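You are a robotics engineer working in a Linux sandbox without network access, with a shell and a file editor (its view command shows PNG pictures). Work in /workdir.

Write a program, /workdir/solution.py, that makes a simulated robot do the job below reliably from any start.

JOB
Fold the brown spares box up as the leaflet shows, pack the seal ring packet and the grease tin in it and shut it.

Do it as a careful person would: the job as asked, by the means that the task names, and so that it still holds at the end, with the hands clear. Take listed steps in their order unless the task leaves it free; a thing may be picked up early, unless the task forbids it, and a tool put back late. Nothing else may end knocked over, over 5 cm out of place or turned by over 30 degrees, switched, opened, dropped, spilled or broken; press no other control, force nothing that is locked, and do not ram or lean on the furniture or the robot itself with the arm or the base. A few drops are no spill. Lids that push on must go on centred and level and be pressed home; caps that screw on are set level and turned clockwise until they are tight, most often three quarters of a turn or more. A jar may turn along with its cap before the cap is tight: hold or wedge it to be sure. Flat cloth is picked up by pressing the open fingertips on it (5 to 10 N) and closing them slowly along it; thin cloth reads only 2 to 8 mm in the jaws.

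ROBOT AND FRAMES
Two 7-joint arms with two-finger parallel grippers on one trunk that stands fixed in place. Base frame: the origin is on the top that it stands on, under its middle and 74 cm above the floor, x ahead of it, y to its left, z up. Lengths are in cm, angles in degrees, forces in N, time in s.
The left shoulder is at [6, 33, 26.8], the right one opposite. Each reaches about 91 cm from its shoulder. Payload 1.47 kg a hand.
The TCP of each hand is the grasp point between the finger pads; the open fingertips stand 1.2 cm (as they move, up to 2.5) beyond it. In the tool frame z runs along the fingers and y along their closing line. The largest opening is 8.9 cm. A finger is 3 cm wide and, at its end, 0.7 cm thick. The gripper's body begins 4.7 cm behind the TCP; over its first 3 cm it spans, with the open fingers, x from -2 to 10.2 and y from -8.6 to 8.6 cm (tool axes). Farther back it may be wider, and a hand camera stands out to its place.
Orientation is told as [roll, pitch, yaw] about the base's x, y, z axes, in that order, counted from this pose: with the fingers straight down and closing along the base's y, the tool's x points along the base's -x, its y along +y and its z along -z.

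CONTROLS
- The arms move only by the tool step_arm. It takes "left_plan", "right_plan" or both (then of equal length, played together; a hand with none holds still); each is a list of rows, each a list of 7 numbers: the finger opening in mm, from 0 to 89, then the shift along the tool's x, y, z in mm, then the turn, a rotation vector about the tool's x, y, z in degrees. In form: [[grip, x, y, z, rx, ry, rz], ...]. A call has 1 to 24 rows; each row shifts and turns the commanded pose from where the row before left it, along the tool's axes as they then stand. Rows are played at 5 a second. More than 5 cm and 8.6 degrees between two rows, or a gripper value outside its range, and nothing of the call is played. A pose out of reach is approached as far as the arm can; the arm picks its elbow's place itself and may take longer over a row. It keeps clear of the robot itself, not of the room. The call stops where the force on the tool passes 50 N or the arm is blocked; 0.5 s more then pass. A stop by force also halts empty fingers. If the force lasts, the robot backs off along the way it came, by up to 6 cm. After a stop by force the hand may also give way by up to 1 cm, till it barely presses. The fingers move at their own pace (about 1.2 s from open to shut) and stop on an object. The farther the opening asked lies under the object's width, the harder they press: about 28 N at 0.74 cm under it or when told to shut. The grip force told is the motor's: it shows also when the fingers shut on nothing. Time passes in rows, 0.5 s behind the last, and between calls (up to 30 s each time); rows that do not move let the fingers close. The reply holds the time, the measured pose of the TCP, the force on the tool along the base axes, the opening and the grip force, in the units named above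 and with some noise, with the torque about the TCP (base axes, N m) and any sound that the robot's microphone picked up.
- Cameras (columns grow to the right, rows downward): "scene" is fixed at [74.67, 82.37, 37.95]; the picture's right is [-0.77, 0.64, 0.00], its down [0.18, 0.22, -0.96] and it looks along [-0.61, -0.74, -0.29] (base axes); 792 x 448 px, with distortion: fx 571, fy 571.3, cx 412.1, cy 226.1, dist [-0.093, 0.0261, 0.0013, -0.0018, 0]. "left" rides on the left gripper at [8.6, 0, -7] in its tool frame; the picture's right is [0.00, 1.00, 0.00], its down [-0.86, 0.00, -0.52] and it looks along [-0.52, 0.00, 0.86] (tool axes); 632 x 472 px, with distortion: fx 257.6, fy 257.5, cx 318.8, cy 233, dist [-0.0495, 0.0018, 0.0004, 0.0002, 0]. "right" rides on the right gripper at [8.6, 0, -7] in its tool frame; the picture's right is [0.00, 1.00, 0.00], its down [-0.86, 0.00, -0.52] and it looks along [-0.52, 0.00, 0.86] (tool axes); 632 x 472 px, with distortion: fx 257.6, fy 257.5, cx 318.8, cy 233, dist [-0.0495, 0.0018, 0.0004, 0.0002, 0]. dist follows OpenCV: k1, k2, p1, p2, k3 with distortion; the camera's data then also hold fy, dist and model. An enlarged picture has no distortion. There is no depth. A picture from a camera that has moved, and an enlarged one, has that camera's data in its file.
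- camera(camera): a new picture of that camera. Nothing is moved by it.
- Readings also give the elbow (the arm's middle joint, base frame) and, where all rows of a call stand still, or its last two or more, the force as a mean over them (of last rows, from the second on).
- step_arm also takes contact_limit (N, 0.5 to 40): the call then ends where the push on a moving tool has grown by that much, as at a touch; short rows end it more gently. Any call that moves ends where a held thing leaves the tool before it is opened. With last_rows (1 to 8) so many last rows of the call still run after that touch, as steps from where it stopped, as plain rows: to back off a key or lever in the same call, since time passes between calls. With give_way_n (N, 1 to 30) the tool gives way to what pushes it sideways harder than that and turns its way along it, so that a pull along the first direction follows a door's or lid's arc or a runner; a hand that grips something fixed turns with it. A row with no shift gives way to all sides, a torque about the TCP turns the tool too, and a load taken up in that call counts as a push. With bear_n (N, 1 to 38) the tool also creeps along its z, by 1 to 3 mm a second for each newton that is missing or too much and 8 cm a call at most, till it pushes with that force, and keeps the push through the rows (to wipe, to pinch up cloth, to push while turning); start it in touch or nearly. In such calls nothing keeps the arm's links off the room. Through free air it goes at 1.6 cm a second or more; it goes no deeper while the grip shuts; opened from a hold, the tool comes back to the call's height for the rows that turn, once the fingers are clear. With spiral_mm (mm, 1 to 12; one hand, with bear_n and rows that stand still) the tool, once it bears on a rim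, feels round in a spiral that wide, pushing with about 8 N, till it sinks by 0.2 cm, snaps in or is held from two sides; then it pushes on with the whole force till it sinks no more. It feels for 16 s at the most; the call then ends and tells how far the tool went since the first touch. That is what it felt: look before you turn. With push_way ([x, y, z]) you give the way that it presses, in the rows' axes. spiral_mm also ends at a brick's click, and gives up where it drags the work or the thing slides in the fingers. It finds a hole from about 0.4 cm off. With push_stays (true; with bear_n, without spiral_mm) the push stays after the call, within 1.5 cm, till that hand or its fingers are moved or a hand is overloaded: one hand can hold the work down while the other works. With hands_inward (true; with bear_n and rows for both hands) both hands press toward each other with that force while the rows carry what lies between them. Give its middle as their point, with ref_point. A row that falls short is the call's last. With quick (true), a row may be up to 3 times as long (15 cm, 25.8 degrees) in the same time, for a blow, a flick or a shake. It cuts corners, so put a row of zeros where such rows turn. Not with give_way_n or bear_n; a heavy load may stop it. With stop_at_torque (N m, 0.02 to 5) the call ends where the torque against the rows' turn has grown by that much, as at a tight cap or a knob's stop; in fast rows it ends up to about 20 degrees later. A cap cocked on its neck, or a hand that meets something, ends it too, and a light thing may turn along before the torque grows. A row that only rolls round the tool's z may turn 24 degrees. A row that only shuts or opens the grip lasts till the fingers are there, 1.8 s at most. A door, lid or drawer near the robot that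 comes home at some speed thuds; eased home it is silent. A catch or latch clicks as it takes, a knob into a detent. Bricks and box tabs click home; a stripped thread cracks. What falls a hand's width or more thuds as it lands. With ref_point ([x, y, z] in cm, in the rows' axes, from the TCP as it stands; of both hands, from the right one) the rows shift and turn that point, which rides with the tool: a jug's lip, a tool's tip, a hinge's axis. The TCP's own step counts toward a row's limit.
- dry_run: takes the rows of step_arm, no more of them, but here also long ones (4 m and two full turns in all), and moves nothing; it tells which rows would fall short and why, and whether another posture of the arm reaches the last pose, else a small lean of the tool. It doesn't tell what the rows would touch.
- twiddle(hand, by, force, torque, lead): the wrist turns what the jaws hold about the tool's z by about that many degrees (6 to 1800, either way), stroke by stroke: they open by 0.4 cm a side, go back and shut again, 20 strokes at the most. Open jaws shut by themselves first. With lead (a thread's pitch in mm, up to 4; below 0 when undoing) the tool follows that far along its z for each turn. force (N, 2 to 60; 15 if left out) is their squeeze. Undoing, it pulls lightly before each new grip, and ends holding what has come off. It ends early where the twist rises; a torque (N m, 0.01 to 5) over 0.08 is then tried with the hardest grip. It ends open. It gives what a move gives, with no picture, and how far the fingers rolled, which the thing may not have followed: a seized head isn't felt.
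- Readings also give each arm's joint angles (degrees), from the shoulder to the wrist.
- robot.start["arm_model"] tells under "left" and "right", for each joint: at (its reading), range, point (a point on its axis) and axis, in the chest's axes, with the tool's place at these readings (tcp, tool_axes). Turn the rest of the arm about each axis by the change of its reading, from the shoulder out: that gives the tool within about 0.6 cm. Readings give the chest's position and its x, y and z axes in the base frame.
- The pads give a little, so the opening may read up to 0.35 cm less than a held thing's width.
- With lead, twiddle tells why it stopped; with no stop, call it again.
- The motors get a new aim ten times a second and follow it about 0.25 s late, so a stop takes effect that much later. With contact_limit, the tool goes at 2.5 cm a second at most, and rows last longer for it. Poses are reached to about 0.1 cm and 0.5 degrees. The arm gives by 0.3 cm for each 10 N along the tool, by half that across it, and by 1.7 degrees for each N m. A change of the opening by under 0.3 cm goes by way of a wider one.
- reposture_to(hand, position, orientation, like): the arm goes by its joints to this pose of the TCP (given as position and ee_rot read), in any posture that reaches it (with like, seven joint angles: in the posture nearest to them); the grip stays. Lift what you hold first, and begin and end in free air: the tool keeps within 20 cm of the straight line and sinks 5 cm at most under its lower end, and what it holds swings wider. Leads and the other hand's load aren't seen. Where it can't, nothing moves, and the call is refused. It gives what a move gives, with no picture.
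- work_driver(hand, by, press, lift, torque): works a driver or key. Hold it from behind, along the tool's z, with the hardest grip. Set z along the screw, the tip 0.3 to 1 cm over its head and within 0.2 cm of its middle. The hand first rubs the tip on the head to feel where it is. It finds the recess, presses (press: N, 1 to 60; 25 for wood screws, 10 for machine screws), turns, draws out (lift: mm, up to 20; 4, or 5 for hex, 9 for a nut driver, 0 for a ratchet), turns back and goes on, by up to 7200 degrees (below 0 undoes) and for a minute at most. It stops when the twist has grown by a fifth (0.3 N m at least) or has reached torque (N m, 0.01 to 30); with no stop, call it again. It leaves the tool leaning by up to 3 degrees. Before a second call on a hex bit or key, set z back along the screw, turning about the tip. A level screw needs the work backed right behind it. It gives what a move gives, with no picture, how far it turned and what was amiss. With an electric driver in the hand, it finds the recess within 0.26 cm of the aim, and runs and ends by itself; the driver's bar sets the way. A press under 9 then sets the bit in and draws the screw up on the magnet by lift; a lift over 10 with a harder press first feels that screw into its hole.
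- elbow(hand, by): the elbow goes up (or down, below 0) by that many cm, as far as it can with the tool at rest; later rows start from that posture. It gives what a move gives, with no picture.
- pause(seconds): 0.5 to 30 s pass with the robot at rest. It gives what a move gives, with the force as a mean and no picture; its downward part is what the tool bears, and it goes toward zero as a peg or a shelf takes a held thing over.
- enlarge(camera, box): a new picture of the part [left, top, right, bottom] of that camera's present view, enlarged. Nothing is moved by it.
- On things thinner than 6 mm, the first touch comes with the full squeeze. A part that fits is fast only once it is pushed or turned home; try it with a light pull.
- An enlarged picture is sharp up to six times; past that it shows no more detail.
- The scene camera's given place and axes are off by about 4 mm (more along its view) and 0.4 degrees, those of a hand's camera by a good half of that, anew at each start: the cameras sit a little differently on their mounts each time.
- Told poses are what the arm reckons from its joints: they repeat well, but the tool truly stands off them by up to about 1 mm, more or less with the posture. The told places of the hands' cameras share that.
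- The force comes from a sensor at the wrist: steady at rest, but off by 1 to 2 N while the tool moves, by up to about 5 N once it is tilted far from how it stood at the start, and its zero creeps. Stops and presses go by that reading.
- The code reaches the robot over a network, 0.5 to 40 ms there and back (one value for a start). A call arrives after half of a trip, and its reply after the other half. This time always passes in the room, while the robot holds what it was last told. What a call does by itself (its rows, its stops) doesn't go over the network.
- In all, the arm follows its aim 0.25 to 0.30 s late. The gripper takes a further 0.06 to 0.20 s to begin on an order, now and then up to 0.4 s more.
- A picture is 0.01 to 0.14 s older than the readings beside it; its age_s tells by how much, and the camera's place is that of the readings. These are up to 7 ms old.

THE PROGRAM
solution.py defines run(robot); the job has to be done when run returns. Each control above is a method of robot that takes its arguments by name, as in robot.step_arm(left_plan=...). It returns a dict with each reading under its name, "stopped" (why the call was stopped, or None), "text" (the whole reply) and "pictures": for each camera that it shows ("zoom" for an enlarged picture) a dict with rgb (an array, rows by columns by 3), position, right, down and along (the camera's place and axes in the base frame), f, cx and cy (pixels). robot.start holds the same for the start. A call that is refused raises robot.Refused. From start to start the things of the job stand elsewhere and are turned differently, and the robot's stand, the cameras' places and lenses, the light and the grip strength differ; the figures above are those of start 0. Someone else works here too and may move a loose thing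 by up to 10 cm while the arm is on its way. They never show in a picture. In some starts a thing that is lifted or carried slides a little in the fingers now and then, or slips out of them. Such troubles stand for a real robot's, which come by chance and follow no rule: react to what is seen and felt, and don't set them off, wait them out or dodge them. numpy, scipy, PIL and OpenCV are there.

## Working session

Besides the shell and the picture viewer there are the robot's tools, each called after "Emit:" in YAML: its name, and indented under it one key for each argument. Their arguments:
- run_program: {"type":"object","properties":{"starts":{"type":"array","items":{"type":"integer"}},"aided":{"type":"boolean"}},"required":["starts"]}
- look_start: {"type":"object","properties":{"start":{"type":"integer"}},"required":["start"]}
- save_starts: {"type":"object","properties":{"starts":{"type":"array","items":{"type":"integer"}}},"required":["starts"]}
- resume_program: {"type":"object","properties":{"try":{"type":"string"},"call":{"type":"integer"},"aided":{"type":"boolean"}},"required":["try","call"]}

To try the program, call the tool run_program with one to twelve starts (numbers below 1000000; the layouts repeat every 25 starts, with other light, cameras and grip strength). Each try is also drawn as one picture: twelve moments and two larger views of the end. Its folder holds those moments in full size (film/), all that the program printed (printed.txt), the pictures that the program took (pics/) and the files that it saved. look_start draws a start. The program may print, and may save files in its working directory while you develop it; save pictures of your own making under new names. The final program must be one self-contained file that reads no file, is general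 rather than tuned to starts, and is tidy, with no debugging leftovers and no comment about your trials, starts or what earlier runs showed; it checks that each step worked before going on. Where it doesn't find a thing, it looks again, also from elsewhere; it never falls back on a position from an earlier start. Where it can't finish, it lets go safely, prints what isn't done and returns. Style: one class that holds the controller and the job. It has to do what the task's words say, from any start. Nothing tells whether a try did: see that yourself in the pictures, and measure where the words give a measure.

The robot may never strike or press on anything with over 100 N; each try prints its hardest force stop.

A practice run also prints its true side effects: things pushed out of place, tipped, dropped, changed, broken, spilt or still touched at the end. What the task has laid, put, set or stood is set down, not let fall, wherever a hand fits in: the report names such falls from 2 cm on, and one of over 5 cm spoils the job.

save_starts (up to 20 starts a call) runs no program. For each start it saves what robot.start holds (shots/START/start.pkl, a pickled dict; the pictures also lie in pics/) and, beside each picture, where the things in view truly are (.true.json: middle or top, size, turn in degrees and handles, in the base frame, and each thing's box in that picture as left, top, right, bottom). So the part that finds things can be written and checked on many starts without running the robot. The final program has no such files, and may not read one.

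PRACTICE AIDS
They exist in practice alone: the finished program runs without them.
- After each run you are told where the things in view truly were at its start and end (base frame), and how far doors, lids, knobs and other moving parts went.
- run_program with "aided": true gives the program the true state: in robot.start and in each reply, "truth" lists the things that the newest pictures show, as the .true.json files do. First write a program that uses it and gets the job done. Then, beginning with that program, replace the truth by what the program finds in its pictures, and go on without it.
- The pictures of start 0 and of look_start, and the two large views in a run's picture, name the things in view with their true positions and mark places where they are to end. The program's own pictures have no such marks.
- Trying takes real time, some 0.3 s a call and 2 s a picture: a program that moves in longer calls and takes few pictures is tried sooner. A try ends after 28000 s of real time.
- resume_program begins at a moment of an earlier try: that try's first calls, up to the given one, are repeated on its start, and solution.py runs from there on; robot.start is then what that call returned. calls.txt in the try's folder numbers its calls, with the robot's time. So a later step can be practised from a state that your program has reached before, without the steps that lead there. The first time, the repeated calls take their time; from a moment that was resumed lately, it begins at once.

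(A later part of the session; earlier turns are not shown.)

```bash
cd /workdir && cat src/a_geo.py src/b_arm.py
```

```text
"""Folds the spares box from its flat blank, packs the packet and the tin in it and shuts it.

Lengths are in cm, angles in degrees, forces in N and finger openings in mm. All handwork is written in the box frame:
its origin is the middle of the box's base, u runs across it away from the robot and v toward the lid.
"""
import re
from collections import Counter, namedtuple
from contextlib import suppress
from functools import partial
from itertools import chain, product
from types import SimpleNamespace

import cv2
import numpy as np
from scipy import ndimage
from scipy.spatial import KDTree
from scipy.spatial.transform import Rotation

Pose = namedtuple('Pose', 'p R g')                          # TCP, tool axes, finger opening
Panel = namedtuple('Panel', 'parent out hinge outline')     # the crease lies `hinge` from the origin along `out`
Way = namedtuple('Way', 'style path key', defaults=[None])  # one way to play a role; only equal keys go together
Part = namedtuple('Part', 'hand style path key posture room cost balls')  # a way as one arm would go it
Step = namedtuple('Step', 'label done action creases item', defaults=[(), None])

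HANDS = ('left', 'right')
OTHER = {'left': 'right', 'right': 'left'}
X, Y, Z = np.eye(3)
DOWN = np.diag([-1., 1., -1.])

# Balls that cover the right arm at zero readings, from its foot: (link, x, y, z, radius). The left is its mirror image.
LINK_BALLS = np.array([
    (0, 0, 0, 5, 5), (0, 0, 0, 10, 4.8), (0, 0, 0, 15, 4.8), (0, 0, 0, 21, 4.8), (0, 0, 0, 26.8, 6.8), (0, 0, 5, 26.8, 5),
    (1, 0, 10.5, 26.8, 5.3), (1, 0, 10.5, 33, 4.8), (1, 0, 10, 39, 5), (1, 0, 5, 39, 4.5), (1, 0, 0, 39.5, 5),
    (1, 0, 0, 46, 4.5), (2, 0, 0, 51, 6.5), (2, 5.25, 0, 56, 7), (2, 5.25, -4.5, 56, 6.6), (3, 5.25, -9, 56, 7),
    (3, 1.5, -9, 60.5, 6.6), (3, -2.5, -8.5, 65, 6.8), (3, -2.5, -4, 65, 6.3), (3, -2.5, 0, 66, 6.6),
    (3, -2.5, 0, 72, 6.2), (4, -2.5, -1, 77, 4), (4, -2.5, -6, 83, 3.3), (4, -2.5, -6, 90.4, 4),
    (5, -2.5, 2, 90.4, 4.5), (5, -6, 3, 90.4, 4.2), (5, -10.1, 0, 89, 4.8), (5, -10.1, 0, 95, 4.3),
    (5, -10.1, 0, 100, 4.3)])
# Balls that cover a hand, in its tool frame: (x, y, z, radius, share of the opening that adds to y).
HAND_BALLS = np.array([
    (0, 2.2, -10, 3.6, 0), (0, -2.2, -10, 3.6, 0), (-3.8, 0, -10, 2.8, 0), (9.2, 0, -8, 2.9, 0), (6.5, 0, -12, 2, 0),
    (0, 3.3, -5.5, 2, .4), (0, -3.3, -5.5, 2, -.4), (0, .3, -2, 1.5, .5), (0, -.3, -2, 1.5, -.5),
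    (0, 0, .3, 1.2, .5), (0, 0, .3, 1.2, -.5)])
LINKS, RADII = LINK_BALLS[:, 0].astype(int), np.r_[LINK_BALLS[:, 4], HAND_BALLS[:, 3]]
BERTHS = RADII + np.pad((3.6, 3.3, 3, 2.2), (0, len(RADII) - 4))  # the arms give their columns a wide berth
COLUMN, MOVING, UPPER_ARM, WRIST, HAND = slice(5), slice(5, None), slice(12), slice(22, 29), slice(29, None)
# The pole between the arms: (x, y, z, radius).
POLE_BALLS = np.array([(0, 0, 2, 4.9), (5.3, 0, 10, 3), (1.5, 0, 9, 3.5), (-3, 0, 10, 3), (-7, 0, 10, 3.5)]
                      + [(.2 - .268 * z, 0, 11.4 + z, 2.4) for z in range(3, 75, 3)])
FLANGE, POLE_FOOT, ROOM_BEHIND, ELBOW_RESERVE = 6.3, 3.6, 27, np.array([0, 0, 0, 8, 0, 0, 0])
AMPLE, ENOUGH = 3., 1.                  # room around a working arm
TRAVEL_ROOM = 6, 3, 3, 3, 2, 2, .5       # room around a travelling arm, in the order of clearance()

# Maps of the table: cell size, the place of the first cell, and the place of every cell.
CELL, CORNER = .5, np.array([-40., -80.])
GRID = CORNER + CELL * np.stack(np.mgrid[:220, :320], -1)
LEVELS = np.arange(48, dtype='f')


def band(v0, v1, half0, half1):
    return np.array([(-half0, v0), (half0, v0), (half1, v1), (-half1, v1)], float)


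def ring(radius, count):
    angles = np.linspace(0, 2 * np.pi, count, endpoint=False)
    return radius * np.c_[np.cos(angles), np.sin(angles)]


def blank_panels():
    """The panels of the flat blank, each after its parent. The base and the back wall seesaw on the table."""
    ear = np.array([(9.43, 9.3), (14.2, 9.3), (14.2, 13.35), (13.2, 15.3), (9.43, 15.3)])
    wall = np.array([(9.15, -9.4), (14.36, -9.4), (14.36, 9.4), (9.15, 9.4)])
    wing = np.array([(8.65, 15.65), (10.65, 16.5), (11.85, 18), (13.1, 20.9), (13.1, 30.8), (8.65, 32.55)])
    panels = {'base': Panel(None, -Y, -9.65, band(-9.65, 9.65, 9.15, 9.15)),
              'front wall': Panel('base', -Y, 9.65, band(-9.65, -14.95, 9.28, 9.28)),
              'wall top': Panel('front wall', -Y, 14.95, band(-14.95, -15.65, 9.28, 8.85)),
              'inner wall': Panel('wall top', -Y, 15.65, band(-15.65, -20.8, 8.85, 8.53)),
              'back wall': Panel(None, Y, 9.65, band(9.65, 15, 9.1, 9.1)),
              'lid': Panel('back wall', Y, 15, band(15, 33.3, 8.68, 8.68)),
              'flap': Panel('lid', Y, 33.3, band(33.3, 37.7, 8.1, 6.95))}
    for side, s in (('far', 1), ('near', -1)):
        panels[f'{side} side'] = Panel('base', s * X, 9.15, wall * (s, 1))
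        panels[f'{side} front ear'] = Panel(f'{side} side', -Y, 9.3, ear * (s, -1))
        panels[f'{side} back ear'] = Panel(f'{side} side', Y, 9.3, ear * (s, 1))
        panels[f'{side} wing'] = Panel('lid', s * X, 8.65, wing * (s, 1))
    return panels


def points_on(outline):
    """The corners of an outline and points 1 cm apart within it."""
    low, high = outline.min(0), outline.max(0)
    inner = [p for p in product(*map(np.arange, low + .1, high)) if cv2.pointPolygonTest(outline.astype('f'), p, 0) > 0]
    return np.r_[outline, inner]


PANELS = blank_panels()
WIDTH = {name: (panel.outline @ panel.out[:2]).max() - panel.hinge for name, panel in PANELS.items()}
SAMPLES = {name: points_on(panel.outline) for name, panel in PANELS.items()}
SIDES, WINGS = ('far side', 'near side'), ('far wing', 'near wing')
FRONT_EARS, BACK_EARS = ('near front ear', 'far front ear'), ('far back ear', 'near back ear')
FRONT, SEESAW = ('front wall', 'wall top', 'inner wall'), ('base', 'back wall')
BACK_CREASE = np.array([0, 9.65, .15])
CARD, RIM = .3, 5.5
SET_SHARE = .58  # of a bend, this much stays when the card springs back
ITEMS = {'seal ring packet': band(-2.6, 2.6, 4.25, 4.25), 'grease tin': ring(2.55, 16)}
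ITEM_HEIGHT, ITEM_WIDTH = 1.8, 51
LEAFLET, LEAFLET_FOOT, LEAFLET_SLOPE = band(0, 14.5, 21, 21), band(0, 19.5, 21, 21), 1.88


def cos(degrees):
    return np.cos(np.radians(degrees))


def sin(degrees):
    return np.sin(np.radians(degrees))


def heading(vector):
    return np.degrees(np.arctan2(vector[1], vector[0]))


def length(vectors):
    return np.linalg.norm(vectors, axis=-1)


def turn(axis, degrees):
    return cv2.Rodrigues(np.radians(degrees) * np.asarray(axis, float))[0]


def at_height(points, z):
    return np.concatenate([points, np.broadcast_to(z, points.shape[:-1])[..., None]], -1)


def slab(outline, height):
    return np.r_[at_height(outline, 0), at_height(outline, height)]


def placed(points, place):
    """Plane points as they lie at a place (x, y, turn), or at each of many places."""
    x, y, angle = np.asarray(place, float).T[..., None]
    u, v = points.T[:2]
    return np.stack([x + u * cos(angle) - v * sin(angle), y + u * sin(angle) + v * cos(angle)], -1)


def panel_frames(angles):
    """For each panel, the turn and shift from the flat blank to the folded box."""
    frames = {None: (np.eye(3), np.zeros(3))}
    for name, panel in PANELS.items():
        (R, t), crease = frames[panel.parent], panel.out * panel.hinge + Z * CARD / 2
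        fold = turn((panel.out[1], -panel.out[0], 0), angles[name])
        frames[name] = R @ fold, t + R @ (crease - fold @ crease)
    return frames


def tip_length(opening):
    """How far the fingertips stand beyond the TCP."""
    return np.sqrt(30.25 - (opening / 20 - .8935) ** 2) - 3.004


def tool(tips, yaw, lean=(0, 0), opening=0, leading=0 * X):
    """The pose with the fingertips at `tips`, the camera toward `yaw` and the wrist leaning toward +u and +v.

    With `leading`, `tips` is the narrow side of the fingertips that faces that way, not their middle."""
    R = turn((-lean[1], lean[0], 0), 1) @ turn(Z, yaw + 180) @ DOWN
    return Pose(tips - R @ (1.5 * np.sign(R[:, 0] @ leading), 0, tip_length(opening)), R, opening)


def standing(pose):
    """The pose raised so that the lowest corner of the fingertips is where their middle was."""
    return shifted(pose, Z * (1.5 * abs(pose.R[2, 0]) + .65 * abs(pose.R[2, 1])))


def shifted(pose, by):
    return pose._replace(p=pose.p + by)


def pusher(name, style, r, z, inward=0):
    """Shut fingers whose narrow side faces a panel's crease from `r` outside it; style: (place along it, yaw, lean)."""
    (along, yaw, lean), out = style, PANELS[name].out
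    across = abs(np.cross(out, Z))
    tips = out * (PANELS[name].hinge + r) + across * along + Z * z
    return tool(tips, heading(out) + yaw, across * lean - out * inward, leading=-out)


def pusher_styles(name):
    places = (26, 28.5, 23.5) if name in WINGS else (0, 4, -4, 7.5, -7.5)
    return [(along, yaw, lean) for lean in (0, 15, -15) for along in places for yaw in (0, 180)]


def bending(name, style, radius, angle):
    """The poses in which a corner of the fingertips bends an upright panel on to `angle`."""
    return [pusher(name, style, radius * cos(a) - .15 * sin(a), radius * sin(a) + .15) for a in np.linspace(90, angle, 7)]


def between(a, b, count):
    twist = Rotation.from_matrix(a.R.T @ b.R).as_rotvec(degrees=True)
    return [Pose(a.p + (b.p - a.p) * k, a.R @ turn(twist, k), b.g) for k in np.arange(1, count + 1) / count]


def rows_needed(a, b, shift, degrees):
    angle = np.degrees(np.arccos(np.clip(((a.R * b.R).sum() - 1) / 2, -1, 1)))
    return int(np.ceil(max(1, length(b.p - a.p) / shift, angle / degrees)))


def hand_balls(opening):
    return HAND_BALLS[:, :3] + np.multiply.outer(opening, HAND_BALLS[:, 4] / 10)[..., None] * Y


def gap(a, radii_a, b, radii_b):
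    """The least distance between two sets of balls."""
    square = (a * a).sum(-1)[..., :, None] + (b * b).sum(-1)[..., None, :] - 2 * a @ np.swapaxes(b, -1, -2)
    return (np.sqrt(np.maximum(square, 0)) - radii_a[:, None] - radii_b).min((-1, -2))


def cells(points):
    index = np.clip(np.round((points[..., :2] - CORNER) / CELL).astype(int), 0, np.array(GRID.shape[:2]) - 1)
    return index[..., 0], index[..., 1]


def drawn(shape, outlines):
    """A mask of the convex hulls of outlines, which are given as (column, row)."""
    mask = np.zeros(shape, np.uint8)
    for outline in outlines:
        cv2.fillConvexPoly(mask, cv2.convexHull(np.round(outline * 16).astype(np.int32, order='C')), 1, shift=4)
    return mask


def covered(outlines):
    """The map cells under outlines."""
    return drawn(GRID.shape[:2], [((outline[:, :2] - CORNER) / CELL)[:, ::-1] for outline in outlines]) > 0


def rim_of(points):
    """Of points that cover a shape, the two outermost in each strip across it."""
    strips = [points[np.floor(points[:, 1] / 2) == k, :2] for k in np.unique(np.floor(points[:, 1] / 2))]
    return np.concatenate([strip[[strip[:, 0].argmin(), strip[:, 0].argmax()]] for strip in strips])


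def distance_to(occupied):
    return ndimage.distance_transform_edt(~occupied) * CELL


def white_of(log):
    """A hand camera's colour cast, from its gripper's white body and the blue table, in a picture's logarithm."""
    white = np.median(log[-6:, 250:380], axis=(0, 1))
    red, green, blue = cv2.split(log - white)
    table = (red - blue)[(abs(red - blue + .35) < .18) & (green > -1.2)]
    return white + (X - Z) * (.35 * (np.median(table) + .33) if table.size > .05 * red.size else 0)


def project(view, points):
    local = (points - view.position) @ view.axes.T - view.mount
    return local[..., :2] / np.maximum(local[..., 2:], 1) * view.focus + view.centre


def silhouette(view, solids):
    return drawn(view.seen.shape, [project(view, solid) for solid in solids])


def from_above(views, kind, z):
    """A map of where `kind` is (above 0) and is not (below 0) seen at the height z."""
    maps = [cv2.remap(view.evidence[kind], project(view, at_height(GRID, z)).astype('f'), None, cv2.INTER_LINEAR)
            for view in views]
    return np.clip(sum(maps), -1, 1)


def support(views, kind, solids):
    """How many more pixels speak for than against `kind` being where the solids are."""
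    masks = [silhouette(view, solids) for view in views]
    return sum(cv2.mean(view.evidence[kind], mask)[0] * cv2.countNonZero(mask) for view, mask in zip(views, masks))


def best_match(evidence, outlines, surround, turns):
    """The share of agreeing cells, and the place, where a map best shows the outlines with nothing in their surround."""
    half, best = int(length(np.concatenate(outlines + surround)).max() / CELL) + 1, (-1, None)
    for angle in turns:
        inner, outer = (drawn((2 * half + 1,) * 2, [placed(o, (0, 0, angle))[:, ::-1] / CELL + half for o in shapes])
                        for shapes in (outlines, outlines + surround))
        score = cv2.filter2D(evidence.astype('f'), -1, (2. * inner - outer) / outer.sum(), borderType=cv2.BORDER_CONSTANT)
        if score.max() > best[0]:
            best = score.max(), np.r_[GRID.reshape(-1, 2)[score.argmax()], angle]
    return best


def climb(score, values, steps, halvings):
    """Raises score(values) by ever smaller steps along one value at a time."""
    best = score(values)
    for scale in .5 ** np.arange(halvings + 1):
        before = None
        while before != best:
            before = best
            for step, sign in product(np.diag(steps), (scale, -scale)):
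                while (tried := score(values + step * sign)) > best:
                    best, values = tried, values + step * sign
    return values



def distance_field(height):
    """For each level and map cell, the distance to what stands on a map of heights."""
    flat = np.array([cv2.distanceTransform((height <= z).astype('u1'), cv2.DIST_L2, 0) for z in LEVELS])
    flat = np.minimum(flat * CELL, 99) ** 2
    return np.sqrt([(flat[:k + 1] + LEVELS[k::-1, None, None] ** 2).min(0) for k in range(len(LEVELS))])


def free_around(field, points):
    return field[(np.clip(np.round(points[..., 2]).astype(int), 0, len(LEVELS) - 1), *cells(points))]


def arm_model(start, hand):
    """An arm's joints in the base frame, and its balls as they lie at the model's readings."""
    model = {key: np.array(value) for key, value in start['arm_model'][hand].items()}
    chest, axes = np.array(start['chest position']), np.array(start['chest axes'])
    arm = SimpleNamespace(at=model['at'], limits=model['range'].T, point=model['point'] @ axes + chest,
                          axis=model['axis'] @ axes / length(model['axis'])[:, None],
                          tcp=model['tcp'] @ axes + chest, R=(model['tool_axes'] @ axes).T)
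    arm.foot = arm.point[0, :2]
    R, t = link_frames(arm, np.zeros((1, 7)))
    centres = LINK_BALLS[:, 1:4] * (1, -np.sign(arm.foot[1]), 1) + np.r_[arm.foot, 0]
    arm.balls = np.einsum('bji,bj->bi', R[0, LINKS], centres - t[0, LINKS])
    return arm


def link_frames(arm, postures):
    """For each posture and link, its turn and shift from the model's readings."""
    angles, skew = (postures - arm.at)[..., None, None], np.cross(np.eye(3), arm.axis[:, None])
    R = np.eye(3) + sin(angles) * skew + (1 - cos(angles)) * (skew @ skew)
    t = arm.point - np.einsum('njab,jb->nja', R, arm.point)
    for j in range(1, 7):
        t[:, j] = t[:, j - 1] + np.einsum('nab,nb->na', R[:, j - 1], t[:, j])
        R[:, j] = R[:, j - 1] @ R[:, j]
    return R, t


def tool_of(arm, frames):
    R, t = frames
    return R[:, 6] @ arm.tcp + t[:, 6], R[:, 6] @ arm.R


def solve(arm, p, R, postures, rounds):
    """The postures nearest to the given ones that bring the tool to p and R, and by how much they miss."""
    for left in range(rounds, -1, -1):
        frames = link_frames(arm, postures)
        tcp, axes = tool_of(arm, frames)
        twist = np.cross(axes, R, axis=-2).sum(-1) / 2
        angle = np.arctan2(length(twist), ((axes * R).sum((1, 2)) - 1) / 2)
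        error = np.c_[(p - tcp) / 30, twist * (angle / (length(twist) + 1e-9))[:, None]]
        if not left:
            return postures, length(error)
        points, pivots = (np.einsum('njab,jb->nja', frames[0], vectors) for vectors in (arm.point, arm.axis))
        rates = np.concatenate([np.cross(pivots, tcp[:, None] - points - frames[1]) / 30, pivots], 2)
        step = rates @ np.linalg.solve(rates.transpose(0, 2, 1) @ rates + 1e-4 * np.eye(6), error[..., None])
        step = np.degrees(step[..., 0])
        postures = np.clip(postures + step / np.maximum(1, abs(step).max(1, keepdims=True) / 25), *arm.limits)


def arm_balls(arm, postures, opening):
    R, t = link_frames(arm, postures)
    tcp, axes = tool_of(arm, (R, t))
    return np.concatenate([np.einsum('nkab,kb->nka', R[:, LINKS], arm.balls) + t[:, LINKS],
                           hand_balls(opening) @ axes.transpose(0, 2, 1) + tcp[:, None]], 1)


def clearance(arm, postures, opening, field, others):
    """Each posture's room: to other balls, to itself (twice), in a field, over the table, behind, to the joints' ends."""
    balls = arm_balls(arm, postures, opening)
    moving, radii, upper = balls[:, MOVING], RADII[MOVING], (balls[:, UPPER_ARM], BERTHS[UPPER_ARM])
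    slack = np.minimum(postures - arm.limits[0], arm.limits[1] - ELBOW_RESERVE - postures)
    return np.c_[gap(moving, radii, others[:, :3], others[:, 3]),
                 gap(balls[:, WRIST], RADII[WRIST], *upper) - 2,
                 gap(balls[:, HAND], RADII[HAND], *upper),
                 (free_around(field, moving) - radii)[:, 2:].min(1),
                 (moving[..., 2] - radii)[:, :-4].min(1) + 1,
                 (moving[..., 0] - radii).min(1) + ROOM_BEHIND,
                 slack.min(1) / 4 - .5]


def distinct(groups, postures, merit, most):
    """The indices of the best few postures of each group that differ clearly from one another."""
    chosen = []
    for group in np.unique(groups):
        left = np.flatnonzero(groups == group)
        for _ in range(most):
            if len(left):
                chosen.append(left[merit[left].argmax()])
                left = left[abs(postures[left] - postures[chosen[-1]]).max(1) > 18]
    return np.array(chosen, int)
```

```bash
cd /workdir && cat src/c_mov.py src/d_plan.py
```

```text
class BoxPacker:
    """The controller and the job."""

    def __init__(self, robot):
        self.robot, self.reading = robot, robot.start
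        self.random = np.random.default_rng(0)
        self.arm = {hand: arm_model(robot.start, hand) for hand in HANDS}
        self.aim = {hand: self.measured(hand) for hand in HANDS}
        self.zero = {hand: np.zeros(3) for hand in HANDS}   # the force read in free air
        self.mount = {hand: np.zeros(3) for hand in HANDS}  # how far a camera sits off its told place
        self.white = {}                                     # each camera's colour cast
        self.place, self.mirror = np.zeros(3), 1            # of the box: x, y, turn; -1 if the lid lies to the right
        self.angle = dict.fromkeys(PANELS, 0.)
        self.creased = set()                                # the panels whose creases have been set
        self.squared = self.locked = self.carrying = False
        self.clicks = 0
        self.items, self.packed = dict.fromkeys(ITEMS), set()
        self.leaflet = None
        self.table = np.ones(GRID.shape[:2], bool)
        self.bare = self.table.copy()                       # where nothing lies that isn't part of the job
        self.clutter = 34 * self.table                      # how tall the things around may be
        self.room = self.airspace = None
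        self.tried = []                                     # where the hands have begun the present step so far

    # ---- Frames and readings ----

    def frame(self, place):
        return turn(Z, place[2]) * (self.mirror, 1, 1), np.r_[place[:2], 0]

    def world(self, pose):
        axes, origin = self.frame(self.place)
        return Pose(axes @ pose.p + origin, axes @ pose.R * (1, self.mirror, 1), pose.g)

    def local(self, pose):
        axes, origin = self.frame(self.place)
        return Pose((pose.p - origin) @ axes, axes.T @ pose.R * (1, self.mirror, 1), pose.g)

    def measured(self, hand):
        R = Rotation.from_euler('xyz', self.reading[f'{hand}_ee_rot'], degrees=True).as_matrix() @ DOWN
        return Pose(np.array(self.reading[f'{hand}_position']), R, np.clip(10 * self.reading[f'{hand}_opening'], 0, 89))

    def here(self, hand):
        return self.local(self.aim[hand])

    def force(self, hand):
        return (self.reading[f'{hand}_contact_force'] - self.zero[hand]) @ self.frame(self.place)[0]

    def posture(self, hand):
        return np.array([self.reading[f'{hand}_joint angles']])

    def body(self, hand, posture=None, radii=BERTHS):
        """An arm's balls: (x, y, z, radius)."""
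        posture = self.posture(hand) if posture is None else posture
        return np.c_[arm_balls(self.arm[hand], posture, self.aim[hand].g)[0], radii]

    def take_bearings(self):
        """Counts further moves from where the hands really are."""
        self.aim = {hand: self.measured(hand)._replace(g=self.aim[hand].g) for hand in HANDS}

    # ---- Moving ----

    def play(self, rows, **options):
        """Plays up to 24 rows of poses in the base frame. Returns why the call was stopped, or None."""
        plans = {f'{hand}_plan': [] for hand in rows[0]}
        for row in rows:
            for hand, pose in row.items():
                before, self.aim[hand] = self.aim[hand], pose
                twist = Rotation.from_matrix(before.R.T @ pose.R).as_rotvec(degrees=True)
                plans[f'{hand}_plan'].append(np.r_[pose.g, 10 * (pose.p - before.p) @ before.R, twist].tolist())
        self.reading = self.robot.step_arm(**plans, **options)
        self.clicks += sum(line.count('click') for line in self.reading['text'].splitlines() if 'heard' in line)
        if self.reading['stopped']:
            self.take_bearings()
        return self.reading['stopped']

    def move(self, paths, pace=4.5, **options):
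        """Moves the hands in step through their poses, `pace` cm a row. Returns whether a touch ended the move."""
        rows = [self.aim]
        for k in range(max(map(len, paths.values()))):
            legs = {hand: (rows[-1][hand], self.world(path[min(k, len(path) - 1)])) for hand, path in paths.items()}
            count = max(rows_needed(*leg, pace, 8) for leg in legs.values())
            rows += [dict(zip(legs, poses)) for poses in zip(*(between(*leg, count) for leg in legs.values()))]
        for first in range(1, len(rows), 24):
            stop = self.play(rows[first:first + 24], **options)
            if stop and 'held thing' in stop and not self.carrying:
                rest = rows[min(first + int(re.search(r'\d+', stop)[0]), len(rows) - 1):]
                return self.move({hand: [self.local(row[hand]) for row in rest] for hand in paths}, pace, **options)
            if stop and 'contact_limit' in options and 'held thing' not in stop:
                return True
            if stop:
                raise RuntimeError(stop)
            if any(length(self.measured(hand).p - self.aim[hand].p) > 1 + length(self.force(hand)) / 10 for hand in paths):
                raise RuntimeError('an arm fell short')
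        return False

    def grip(self, hand, opening):
        """Opens or shuts the fingers and returns the opening that they reach."""
        self.move({hand: [self.here(hand)._replace(g=opening)]})
        return self.measured(hand).g

    def wait(self, seconds):
        self.reading = self.robot.pause(seconds=seconds)

    def descend(self, parts, step):
        """Feels the way down to just above the first poses. Returns whether it was clear; if not, it looks again."""
        self.take_bearings()
        touched = self.move({part.hand: [shifted(part.path[0], Z * .6)] for part in parts}, contact_limit=6)
        self.take_bearings()
        self.zero = {hand: np.array(self.reading[f'{hand}_contact_force']) for hand in HANDS}
        if touched:
            self.inspect(step.creases)
        return not touched

    def nudge(self, ways, newtons, stiffness, most):
        """Steps hands along their ways till they push with this force, or have gone `most`. Returns how far they went."""
        went = 0
        for _ in range(6):
            missing = newtons + np.mean([self.force(hand) @ way for hand, way in ways.items()])
            if abs(missing) < 1 or went >= most:
                break
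            step = min(missing / stiffness, most - went)
            self.move({hand: [shifted(self.here(hand), way * step)] for hand, way in ways.items()}, .3)
            went += step
        return went

    def press(self, hand, pose, newtons):
        """Sets the fingertips down at a pose and presses straight down there."""
        self.move({hand: [shifted(pose, Z * -.1)]}, .3)
        for _ in range(5):
            excess = self.force(hand) - Z * newtons
            if abs(excess).max() < 1.8:
                break
            if self.here(hand).p[2] < pose.p[2] - 1.2:
                raise RuntimeError('there is nothing firm under the fingers')
            self.move({hand: [shifted(self.here(hand), excess * (.02, .02, .025))]}, .3)

    def retreat(self):
        """Lets go of what is pinched and lifts the hands into free air, as far as they will go."""
        self.carrying = False
        self.map_room()
        for _ in range(2):
            self.take_bearings()
            with suppress(RuntimeError, self.robot.Refused):
                for hand in HANDS:
                    if self.measured(hand).g > self.aim[hand].g + 1.5:
                        self.grip(hand, min(89, self.measured(hand).g + 22))
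                tops = {hand: self.local(self.hover(self.aim[hand])) for hand in HANDS}
                if any(tops[hand].p[2] > self.aim[hand].p[2] + .5 for hand in HANDS):
                    self.move({hand: [tops[hand]] for hand in HANDS}, 2)
                return

    # ---- Planning ----

    def heights(self, without):
        """A map of the heights of all that stands on the table, but for the box and the named items."""
        feet = np.min([length(GRID - arm.foot) for arm in self.arm.values()], 0)
        items = {name: covered([placed(ITEMS[name], place)]) for name, place in self.items.items() if place is not None}
        doubtful = (feet > 20) & np.all([distance_to(item) > 9 for item in items.values()], 0)
        height = np.maximum(self.clutter * doubtful, 1.5 * (feet < FLANGE))
        for name in items.keys() - set(without):
            height[items[name]] = ITEM_HEIGHT + 1
        if self.leaflet is not None:
            board = covered([placed(LEAFLET, self.leaflet)])
            height[covered([placed(LEAFLET_FOOT, self.leaflet)])] = 1
            height[board] = .5 + LEAFLET_SLOPE * (GRID[board] - self.leaflet[:2]) @ turn(Z, self.leaflet[2])[:2, 1]
            if sin(self.leaflet[2]) < 0:  # the leaflet stands ahead of the robot, so a wall may be behind it
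                height[GRID[..., 0] > GRID[self.table][:, 0].max() - 2] = len(LEVELS)
        return height

    def box_points(self, changed=()):
        """Points all over the box as it is folded now, or with some creases changed."""
        frames = panel_frames({**self.angle, **dict(changed)})
        return np.concatenate([at_height(SAMPLES[name], CARD) @ frames[name][0].T + frames[name][1] for name in PANELS])

    def raised_points(self, creases=()):
        """Points all over the card that stands off the table, now or while the named creases are folded on."""
        points = np.concatenate([self.box_points({name: max(angle, self.angle[name]) for name in creases})
                                 for angle in (20, 55, 90, 130)[:4 if creases else 1]])
        return np.unique(np.r_[points[points[:, 2] > 3 * CARD].round(1), [0 * Z]], axis=0)

    def posts(self):
        """Where the robot stands on the table: (x, y, radius). Flat card slips under these, raised card doesn't."""
        return np.array([(0, 0, POLE_FOOT)] + [(*arm.foot, FLANGE) for arm in self.arm.values()])

    def off_posts(self, points):
        return np.min([length(points[..., :2] - (x, y)) - radius for x, y, radius in self.posts()], 0)

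    def map_room(self, without=()):
        """Maps what a working hand has to keep off (room) and what a travelling one has to (airspace)."""
        height, (axes, origin) = self.heights(without), self.frame(self.place)
        self.room = distance_field(height)
        rocked = [zip(SEESAW, angles) for angles in ((40, 0), (0, 20), (0, 45)) if 'back wall' in self.creased]
        box = np.concatenate([self.box_points(changed) for changed in [(), *rocked]]) @ axes.T + origin
        np.maximum.at(height, cells(box), box[:, 2] + 1)
        self.airspace = distance_field(np.maximum(height, RIM + 1))

    def hover(self, pose):
        """The lowest pose straight above the given one from which the hand is free to travel."""
        balls = hand_balls(pose.g) @ pose.R.T + pose.p + LEVELS[:, None, None] * Z
        free = (free_around(self.airspace, balls) - RADII[HAND]).min(1) > 2.7
        return shifted(pose, Z * free.argmax())

    def candidates(self, hand, ways, seeds=36):
        """The best few postures in which an arm can follow each way, with their room and their balls on the way."""
        arm, fixed = self.arm[hand], np.r_[POLE_BALLS, self.body(OTHER[hand])[COLUMN]]
        paths = [[self.world(pose) for pose in way.path] for way in ways]
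        stages = list(zip(*([self.hover(path[0]), *path, self.hover(path[-1])] for path in paths)))
        which = np.repeat(range(len(ways)), seeds)
        q = self.random.uniform(*arm.limits * .8, (len(which), 7))
        q[::seeds] = self.posture(hand)
        room, track = np.full(len(q), AMPLE), np.zeros((len(q), 0, 8))
        tries = [sum(rows_needed(path[0], pose, 1, 8) == 1 for who, pose in self.tried if who == hand) for path in paths]
        reluctance = .5 * (np.arange(len(ways)) / len(ways) + tries)
        for k, stage in enumerate(stages):
            legs = list(zip(stages[max(0, k - 1)], stage))
            count = max(rows_needed(*leg, 5, 20) for leg in legs)
            for poses in zip(*(between(*leg, count) for leg in legs)):
                p, R, opening = (np.array(values)[which] for values in zip(*poses))
                before, (q, miss) = q, solve(arm, p, R, q, 3 if k else 22)
                room = np.min([room, clearance(arm, q, opening, self.room if k else self.airspace, fixed).min(1),
                               6 - 2000 * miss, 12 - abs(q - before).max(1) / 4 * bool(k)], 0)
            track = np.concatenate([track, np.c_[q, opening][:, None]], 1)
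            cost = abs(track[:, 0, :7] - self.posture(hand)).sum(1) / 1000 + reluctance[which]
            keep = distinct(which, q, room - cost, 6 if k == len(stages) - 1 else 14)
            which, q, room, track, cost = (values[keep[room[keep] > -1]] for values in (which, q, room, track, cost))
        balls = np.stack([arm_balls(arm, stage[:, :7], stage[:, 7]) for stage in track.transpose(1, 0, 2)], 1)
        return [Part(hand, *ways[which[i]], track[i, :1, :7], room[i], cost[i], balls[i]) for i in range(len(q))]

    def plan(self, roles):
        """Shares out two roles among the hands. Returns the least room on the way and a part for each role."""
        pairs = [(a, b) for hand in HANDS if all(roles) for a, b in
                 product(self.candidates(hand, roles[0]), self.candidates(OTHER[hand], roles[1]))
                 if a.key == b.key]
        best, result = -9, (-9, None)
        for a, b in sorted(pairs, key=lambda pair: sum(part.cost for part in pair) - min(part.room for part in pair)):
            if min(a.room, b.room) - a.cost - b.cost <= best:
                break
            stages = np.arange(max(len(a.balls), len(b.balls)) - 1)
            balls_a, balls_b = (part.balls[np.r_[np.minimum(stages, len(part.balls) - 2), -1]] for part in (a, b))
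            room = min(a.room, b.room, gap(balls_a, RADII, balls_b, RADII).min() - .5)
            if room - a.cost - b.cost > best:
                best, result = room - a.cost - b.cost, (room, (a, b))
        return result

    def route(self, hand, start, goal, other, direct):
        """Postures that take an arm from start to goal by straight joint moves while the other one stands at `other`."""
        arm, others, ends = self.arm[hand], np.r_[POLE_BALLS, self.body(OTHER[hand], other)], np.r_[start, goal]
        room = partial(clearance, arm, opening=self.aim[hand].g, field=self.airspace, others=others)
        at_ends, shares = room(ends), np.linspace(0, 1, 22)[:, None]

        def spare(q):
            """The room beyond what is needed. Near an end that is tight itself, less is needed."""
            near_ends = (at_ends - .5 + abs(q[:, None] - ends).max(2, keepdims=True) / 25).min(1)
            return (room(q) - np.minimum(TRAVEL_ROOM, near_ends)).min(1)

        def free(a, b):
            q = (a[:, None] * (1 - shares) + b[:, None] * shares).reshape(-1, 7)
            p = tool_of(arm, link_frames(arm, q))[0].reshape(-1, len(shares), 3)
            straight = length(p - p[:, :1] * (1 - shares) - p[:, -1:] * shares) < 17
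            level = p[..., 2] > p[:, [0, -1], 2].min(1, keepdims=True) - 4
            return (straight & level & (spare(q) > 0).reshape(level.shape)).all(1)

        if at_ends[1].min() < -1:
            return None
        if direct and free(start, goal)[0]:
            return [(hand, goal)]
        trees = [start], [goal]  # the ways that lead out from either end
        for spread in 15, 25, 40, 25, 60, 25, 40, 25, 60, 25:
            a, b = (self.random.choice([way[-1] for way in tree], 2000) for tree in trees)
            stops = self.random.normal(a + (b - a) * self.random.uniform(-.5, 1.5, (len(a), 1)).clip(0, 1), spread)
            p, R = tool_of(arm, link_frames(arm, stops))
            stops = stops[(abs(p - (24, 0, 37)) < (26, 55, 27)).all(1) & (R[:, 2, 2] < 0)]
            stops = stops[spare(stops) > .5][:80]
            for tree in trees:
                tips = np.array([way[-1] for way in tree])
                nearest = (abs(stops[:, None] - tips).max(2) + [25 * len(way) for way in tree]).argmin(1)
                tree += [np.r_[tree[nearest[k]], [stops[k]]] for k in np.flatnonzero(free(tips[nearest], stops))]
            pairs = sorted(product(*trees), key=lambda pair: abs(pair[0][-1] - pair[1][-1]).max())[:100]
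            joined = free(*np.array([(a[-1], b[-1]) for a, b in pairs]).transpose(1, 0, 2))
            ways = [np.r_[a, b[::-1]] for (a, b), fits in zip(pairs, joined) if fits and len(a) + len(b) > 2]
            if ways:
                way = min(ways, key=lambda way: np.sqrt(abs(np.diff(way, axis=0)).max(1)).sum())
                return [(hand, posture) for posture in way[1:, None]]
        return None

    def itinerary(self, goals, direct):
        """The joint moves that bring both arms to their goals, one after the other; one may first have to make way."""
        orders = goals, goals[::-1]
        aside = ([(part.hand, part.posture), *order] for order in orders for part in
                 sorted(self.candidates(order[1][0], self.idle()), key=lambda part: part.cost - part.room)[:8:2])
        for order in chain(orders, aside):
            now, moves = {hand: self.posture(hand) for hand in HANDS}, []
            for hand, goal in order:
                leg = self.route(hand, now[hand], goal, now[OTHER[hand]], direct)
                if leg is None:
                    break
                now[hand], moves = goal, moves + leg
            else:
                return moves
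        return []

    def travel(self, parts, direct):
        """Brings the arms into the parts' postures. Returns whether they got there."""
        if any(abs(self.aim[part.hand].g - part.path[0].g) > 3 for part in parts):
            self.move({part.hand: [self.here(part.hand)._replace(g=part.path[0].g)] for part in parts})
        for hand, posture in self.itinerary([(part.hand, part.posture) for part in parts], direct):
            if abs(self.posture(hand) - posture).max() > 1:
                (p,), (R,) = tool_of(self.arm[hand], link_frames(self.arm[hand], posture))
                orientation = Rotation.from_matrix(R @ DOWN).as_euler('xyz', degrees=True)
                with suppress(self.robot.Refused):
                    self.reading = self.robot.reposture_to(hand=hand, position=p.tolist(), like=posture[0].tolist(),
                                                           orientation=orientation.tolist())
                self.take_bearings()
            if abs(self.posture(hand) - posture).max() > 12:
                return False
        return all(abs(self.posture(part.hand) - part.posture).max() <= 12 for part in parts)

    def engage(self, roles, parts=None):
        """Brings both hands to hover over the beginnings of their roles, and returns their parts."""
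        for attempt in range(6):
            if attempt or parts is None:
                parts = self.plan(roles)[1]
            self.tried += [(part.hand, self.world(part.path[0])) for part in parts or ()]
            if parts and self.travel(sorted(parts, key=lambda part: part.hand, reverse=attempt % 2), attempt < 2):
                return parts
        raise RuntimeError('the arms find no way there')

    def idle(self):
        """The role of a hand that keeps out of the way."""
        return [Way(None, [self.local(tool(np.array([27, y, 32]), yaw, opening=89))])
                for yaw in (180, 0, 90, -90) for y in (32, -32)]
```

```bash
cd /workdir && cat src/f_fold.py
```

```text
    # ---- Folding ----
    # Each action first yields the ways in which its two roles can be played. It is resumed with the parts chosen, once
    # the hands stand just above their first poses.

    def holders(self, middle, *creases):
        """The role of pressing the box down near a point of its middle line, while these creases are folded."""
        spots = ((0, 3, 0, 10), (0, 5, 0, 10), (0, 0, 0, 0), (0, 3, 15, 10), (2, 3, 25, 0), (0, 0, 15, 10), (0, 3, 0, 20),
                 (1, 5, 20, 22), (-2, 4, -10, 10))
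        poses = [standing(tool(np.array([u, middle + e * v, CARD]), yaw, (lean_u, e * lean_v)))
                 for u, v, lean_u, lean_v in spots for e in (1, -1) for yaw in (e * 90, 0 if u >= 0 else 180)]
        card = self.raised_points(creases)
        return [Way(None, [pose]) for pose in poses if self.over_table(pose) and
                (not creases or gap(hand_balls(0)[:-2] @ pose.R.T + pose.p, RADII[HAND][:-2], card, 0) > .4)]

    def over_table(self, pose):
        tips = self.world(shifted(pose, pose.R[:, 2] * tip_length(pose.g))).p
        return self.table[cells(tips[:2] + ring(2, 4))].all()

    def pinches(self, names, places, leans):
        """Pairs of poses with the open fingers astride a raised panel: as it leans now, and as it stands upright."""
        for name, lean, v, yaw in product(names, leans, places, (90, -90)):
            yield [tool(PANELS[name].out * (PANELS[name].hinge + overhang / 2) + (0, v, 1.3), yaw, (0, lean),
                        32 + 10 * abs(overhang)) for overhang in (WIDTH[name] * cos(self.angle[name]), 0)]

    def pinch(self, part):
        self.move({part.hand: part.path[:2]}, .6)
        if not 1.2 < self.grip(part.hand, 0) < 8:
            raise RuntimeError('the fingers missed the card')

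    def raise_pair(self, names):
        """Squeezes two opposite edges till both creases give, then pushes each panel upright against the other hand."""
        def go(pairs, *path):
            self.move({part.hand: [pusher(name, part.style, *spot) for spot in path] for name, part in pairs}, .4)

        width, flat = WIDTH[names[0]], [name for name in names if self.angle[name] < 15]
        beside, wide = (width * cos(min(map(self.angle.get, names))) + 1, -.1, 6), (width + 2.8, 0, 10)
        stages = beside, *[wide] * bool(flat), (width - .4, 0), (0, 3), (width - .4, .3)
        pairs = list(zip(names, (yield [[Way(style, [pusher(name, style, *spot) for spot in stages], style[0])
                                         for style in pusher_styles(name)] for name in names])))
        go(pairs, beside)
        if flat:
            together = {part.hand: -PANELS[name].out for name, part in pairs}
            radius = beside[0] - self.nudge(together, 28 if len(flat) == 2 else 36, 19, 8 - 2.2 * len(flat))
            go([pair for pair in pairs if pair[0] in flat], (radius, 1, 4), (radius - .2, width * .46))
            self.wait(2)
            go(pairs, (wide[0], width * .46, wide[2]), wide, (width - .4, 0))
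        for name, part in sorted(pairs, key=lambda pair: -self.angle[pair[0]]):
            arc = [(width * cos(a) - np.interp(a, (20, 50, 90), (1.2, .8, -.1)), max(0, width * sin(a) - 1.2))
                   for a in np.linspace(np.clip(self.angle[name], 14, 60), 90, 14)]
            go([(name, part)], *arc, (.15, .1))
        self.wait(5)
        go(pairs, stages[-1])
        self.angle.update({name: 86 if name in self.creased else 50 for name in names})

    def overfold(self, name, angle):
        """Bends a raised panel well past upright, so that it springs back to about upright."""
        radius = WIDTH[name] * .755

        def path(style):
            approach = [pusher(name, style, r, z) for r, z in ((5.5, 1.5), (3, 2), (1.2, radius - .6))]
            return approach + bending(name, style, radius, angle)

        part, holder = yield [[Way(style, path(style)[::3]) for style in pusher_styles(name)],
                              self.holders(24.5 * (name in WINGS), name)]
        self.press(holder.hand, holder.path[0], 17)
        self.crease(name, angle, part.hand, path(part.style), 6)

    def crease(self, name, angle, hand, path, seconds):
        """Bends a panel along a path to an angle, holds it so that the crease sets, and eases off again."""
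        self.move({hand: path}, 1)
        self.wait(seconds)
        self.move({hand: path[:-9:-1]})
        self.angle[name] = SET_SHARE * angle
        self.creased.add(name)

    def fold_ear(self, name, angle):
        """Sweeps an ear round its upright crease into the box."""
        (s, e), wall = np.sign(PANELS[name].outline[0]), self.angle[PANELS[name].parent]
        up, out = np.array([(s * cos(wall), 0, sin(wall)), (s * sin(wall), 0, -cos(wall))])

        def pose(style, a):
            lean, follow, yaw = style
            along, behind = e * cos(a) * Y - sin(a) * out, e * sin(a) * Y + cos(a) * out
            on_ear = tool((s * 9.15, e * 9.3, .15) + 3.2 * up + 4.3 * along, yaw + follow * s * e * a, lean)
            beside = shifted(on_ear, 1.9 * on_ear.R[:, 2] + behind * (abs(behind @ on_ear.R) @ (1.5, .9, 1.9)))
            return shifted(beside, Z * max(0, standing(tool(Z * .7, yaw, lean)).p[2] - beside.p[2]))

        sweep = np.linspace(self.angle[name] - np.clip(self.angle[name], 0, 17) - 30, angle, 13)
        styles = product(((0, 0), (12 + 4 * s, 0), (8 + 4 * s, 12 * e)), (0, .5), range(0, 360, 45))
        part, holder = yield [[Way(style, [pose(style, a) for a in sweep[::3]]) for style in styles], self.holders(0, name)]
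        self.press(holder.hand, holder.path[0], 13)
        self.crease(name, angle, part.hand, [pose(part.style, a) for a in sweep], 3)

    def square_sides(self):
        """Holds each side upright for a while, since folding the ears has made them sag."""
        for part in (yield [[Way(None, [astride] * 2) for astride, _ in self.pinches([name], (0, 3, -3, 6, -6), (0, 10, -10))]
                            for name in SIDES]):
            self.pinch(part)
            self.wait(4)
            self.grip(part.hand, part.path[0].g)
        self.angle.update(dict.fromkeys(SIDES, 86))
        self.squared = True

    def raise_end(self, name, width, part, holder):
        """Turns up an end of the blank: one hand lifts the box a little, and lowers it as the other pushes on the edge."""
        self.pinch(holder)
        grasp = self.here(holder.hand)
        self.move({holder.hand: [shifted(grasp, 2 * Z)], part.hand: part.path[:1]}, 1)
        self.move({part.hand: [pusher(name, part.style[0], width, .15)]}, .4)
        if self.nudge({part.hand: -PANELS[name].out}, 5.5, 9, 1.6) > 1.5:
            raise RuntimeError('the edge of the card was not felt')
        arc = [pusher(name, part.style[0], width * cos(a) - np.interp(a, (30, 90), (.6, 0)),
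                      width * sin(a) + np.interp(a, (0, 25), (.2, -1.4))) for a in range(5, 91, 5)]
        self.move({part.hand: arc, holder.hand: [shifted(grasp, z * Z) for z in np.linspace(1.6, 0, 5)]})

    def roll_front(self):
        """Raises the front wall, rolls it over the ears and pinches the inner wall down against it."""
        def over(style):
            arc = [(a, np.interp(a, (120, 150), (2.3, 1.9)), 1) for a in range(90, 171, 10)] + [(163, 2.5, 1), (180, 4.3, 0)]
            return [pusher('front wall', (style[0] * aside, *style[1:]), r * cos(a), RIM + r * sin(a)) for a, r, aside in arc]

        def astride(yaw, lean, inside, opening, z):
            return standing(tool(np.array([0, inside - 9.8 - opening / 20, z]), yaw, (lean, 0), opening))

        ways = []
        for lean, along, yaw, spun in product((0, 15), (5, -5), (0, 180), (0, 180)):
            style, jaws = (along, yaw, lean), partial(astride, spun, lean)
            path = [pusher('front wall', style, 12.2, .15), *over(style)[-2:], jaws(4, 0, 5.6), jaws(4, 60, 5.6), jaws(.5, 0, .7)]
            ways.append(Way((style, jaws), path, np.sign(along)))
        grasps = [Way(None, [*poses, tool(np.array([0, 18, CARD]), heading(poses[0].R[:, 0]))], np.sign(poses[0].p[0]))
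                  for poses in self.pinches(SIDES, (4, 6, 2), (0, 15))]
        part, holder = yield [ways, [grasp for grasp in grasps if self.over_table(grasp.path[-1])]]
        hand, (style, jaws), (beside, _, on_lid) = part.hand, part.style, holder.path
        if self.angle['front wall'] < 15:
            self.raise_end('front wall', 11.2, part, holder)
            path = over(style)[:-2]
        else:
            self.pinch(holder)
            edge = (4, 2.5), (.15, 4.1), (.1, 5.9), (-.6, 6.1), (-1.9, 5.9)
            path = [pusher('front wall', (0, *style[1:]), r, z) for r, z in edge]
        self.angle.update(zip(FRONT, (50, 45, 15)))
        self.move({hand: path}, 1)
        self.nudge({hand: -Z}, 25, 30, 1)
        self.wait(3)
        self.move({hand: over(style)[-2:]}, 1)
        self.grip(holder.hand, beside.g)
        self.move({holder.hand: [beside, shifted(beside, 6 * Z), shifted(on_lid, 7 * Z), shifted(on_lid, Z)]}, 2)
        self.press(holder.hand, on_lid, 15)
        self.move({hand: [jaws(4, opening, 5.6) for opening in range(0, 61, 6)]})
        self.clicks = 0
        for stage in (3.8, 55, 4.2), (3.6, 47, 3.7), (3.4, 39, 3.2), (3.4, 35, 2), (3, 35, .7), (2, 20, .7), (.5, 0, .7):
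            self.move({hand: [jaws(*stage)]}, .4)
            if self.force(hand)[2] > 20:
                raise RuntimeError('an ear is in the way')
        self.double_up(hand)

    def double_up(self, hand):
        """Pinches the rolled wall flat. Its tabs drag on the base, so that may take several goes."""
        for _ in range(7):
            if self.grip(hand, 0) < 11:
                break
            self.grip(hand, self.measured(hand).g + 4)
        if not 5 < self.grip(hand, 0) < 15:
            raise RuntimeError('the front wall is not doubled up')
        self.wait(2)
        self.angle.update(dict.fromkeys(SIDES + FRONT + FRONT_EARS, 90))

    def lock_front(self):
        """Presses on the doubled wall till both its tabs have clicked into the base."""
        ways = [Way(None, [tool(np.array([0, -9.2, z]), yaw, opening=34) for z in (1, 7)]
                    + [tool(np.array([u, -9.2, 6.5]), yaw) for u in (0, -4, 4)]) for yaw in (0, 180)]
        part, _ = yield [ways, self.idle()]
        hand, (astride, above, *tops) = part.hand, part.path
        self.double_up(hand)
        self.grip(hand, astride.g)
        self.move({hand: [above]}, 2)
        self.grip(hand, 0)
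        for top in filter(self.over_table, tops):
            self.move({hand: [top, shifted(top, Z * -.6)]}, .5)
            self.nudge({hand: -Z}, 15, 30, 1.2)
            self.move({hand: [top]}, .5)
            if self.clicks >= 2:
                break
        self.locked = self.clicks > 0

    def swing(self, hand, poses, newtons):
        """Swings the tray or the lid round the back crease, by friction: the fingers keep pushing toward the crease."""
        depth, path = 0, []
        for pose in poses:
            inward = (BACK_CREASE - pose.p) * (0, 1, 1)
            inward /= length(inward)
            self.move({hand: [shifted(pose, inward * depth)]}, 1)
            depth += self.nudge({hand: inward}, newtons, 30, .6 if path else 2)
            path.append(self.here(hand))
            if depth > 2.8:
                raise RuntimeError('the card does not follow')
        return path

    def raise_back(self):
        """Folds the back wall square to the base, by holding it down and tipping the tray up against it and back."""
        def pose(style, a, depth=0):
            corner = BACK_CREASE + turn(X, -a) @ (0, depth - 19.45, 3.2)
            return tool(corner + Z * max(0, 3 * sin(a - 75)), style[1], (style[0], -15), leading=Y)

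        first = self.angle['base'] + self.angle['back wall']
        ways = [Way(style, [pose(style, first, -1.2), pose(style, 45), pose(style, 90), pose(style, 30)])
                for style in product((0, 12, 25), (-90, 90))]
        holders = [Way(None, [standing(tool(np.array([0, 12.4, CARD]), yaw, (lean, 26)))])
                   for lean in (0, 10) for yaw in (90, 45, 135, 0)]
        part, holder = yield [ways, holders]
        self.press(holder.hand, holder.path[0], 16)
        self.creased -= set(BACK_EARS)  # if they stand in the way, they are folded again
        path = self.swing(part.hand, [pose(part.style, a) for a in np.linspace(first, 90, 13)], 5)
        self.creased |= {'back wall', *BACK_EARS}
        self.wait(2)
        self.move({part.hand: path[::-1]}, 1)
        self.wait(5)
        self.move({part.hand: part.path[:1]}, 1)

    def lay_open(self):
        """Presses the tray and the lid down, till both stay on the table."""
        for part in (yield [self.holders(0), self.holders(24.5)]):
            self.press(part.hand, part.path[0], 6)
        self.wait(6)
        self.angle.update(dict.fromkeys(SEESAW, 0))

    def fold_flap(self, name, angle):
        """Folds the flap to a little short of square: it then bears on the front wall and keeps the lid shut."""
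        width = WIDTH[name]
        ways = [Way([style], [pusher(name, style, width + 1, .15), bending(name, style, 3.3, angle)[-1]],
                    np.sign(style[0])) for lean in (0, 15, -15) for style in product((5, -5, 3, -3), (0, 180), [lean])]
        part, holder = yield [ways, [Way(None, poses, np.sign(poses[0].p[0]))
                                     for poses in self.pinches(WINGS, (24, 22, 20.5), (0, -15))]]
        if self.angle[name] < 25:
            self.raise_end(name, width, part, holder)
        else:
            self.pinch(holder)
        approach = pusher(name, part.style[0], 2, 2)
        self.crease(name, angle, part.hand, [approach] + bending(name, part.style[0], 3.3, angle), 4)

    def shut(self):
        """Swings the lid over while the other hand backs the box, then guides the flap in behind the front wall."""
        def ridge(style, a):
            return pusher('back wall', style, 23.8 * cos(a) + .15, max(0, 23.8 * sin(a) - 2.8))

        def lid(style, a, r):
            leaning = np.interp(a, (50, 85), (0, -20)) * (r < 8)
            return pusher('back wall', style, .15 * sin(a) - r * cos(a), RIM + r * sin(a) + .15 * cos(a), leaning)

        def guide(style, v, z):
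            return pusher('front wall', style, -9.65 - v, z, inward=-20)

        first = np.clip(self.angle['back wall'] + self.angle['lid'] * .77 - 3, 6, 90)
        styles = [(along, 0, lean) for lean in (0, 12, 28) for along in (0, 3)]
        ways = [Way(style, [shifted(ridge(style, first), Y * 2.5), ridge(style, 90), lid(style, 85, 3.5), lid(style, 8, 6),
                            lid(style, 0, 15)]) for style in styles[:4]]
        guides = [Way(style, [guide(style, v, z) for v, z in ((-11, 4.3), (-9.9, 4.3), (-9.9, 4.3), (-8, 6.9), (-19, 9))])
                  for style in styles]
        part, backer = yield [ways, guides]
        style = part.style
        self.move({backer.hand: backer.path[:2], part.hand: part.path[:1]})
        self.swing(part.hand, [ridge(style, a) for a in np.arange(first, 32, 5)], 7)
        up = [ridge(style, a) for a in np.linspace(max(first, 40), 90, 7)] + [lid(style, 78, 15.5)]
        over = [lid(style, a, r) for a, r in np.linspace((85, 3.5), (22, 6), 10)]
        self.angle.update({'back wall': 55, 'lid': 30})
        if self.move({part.hand: up + over}, contact_limit=15):
            self.creased -= set(WINGS)
            raise RuntimeError('a wing does not go in')
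        self.move({backer.hand: [guide(backer.style, v, z) for v, z in ((-12, 4.3), (-12, 6.9), (-8, 6.9))]}, .6)
        self.move({part.hand: [lid(style, 8, 6)]}, .15)
        self.move({backer.hand: [guide(backer.style, -10, 7), backer.path[-1]]}, 1)
        self.move({part.hand: [lid(style, 1, 6)]}, .15)
        if self.force(part.hand)[2] > 12:
            raise RuntimeError('the lid does not go down')
        self.move({part.hand: [lid(style, 10, 6), lid(style, 7, 15), part.path[-1]]}, .6)
        self.nudge({part.hand: -Z}, 4, 12, .6)
        self.wait(6)
        self.angle.update({'back wall': 89, 'lid': 91, 'flap': 89})
```

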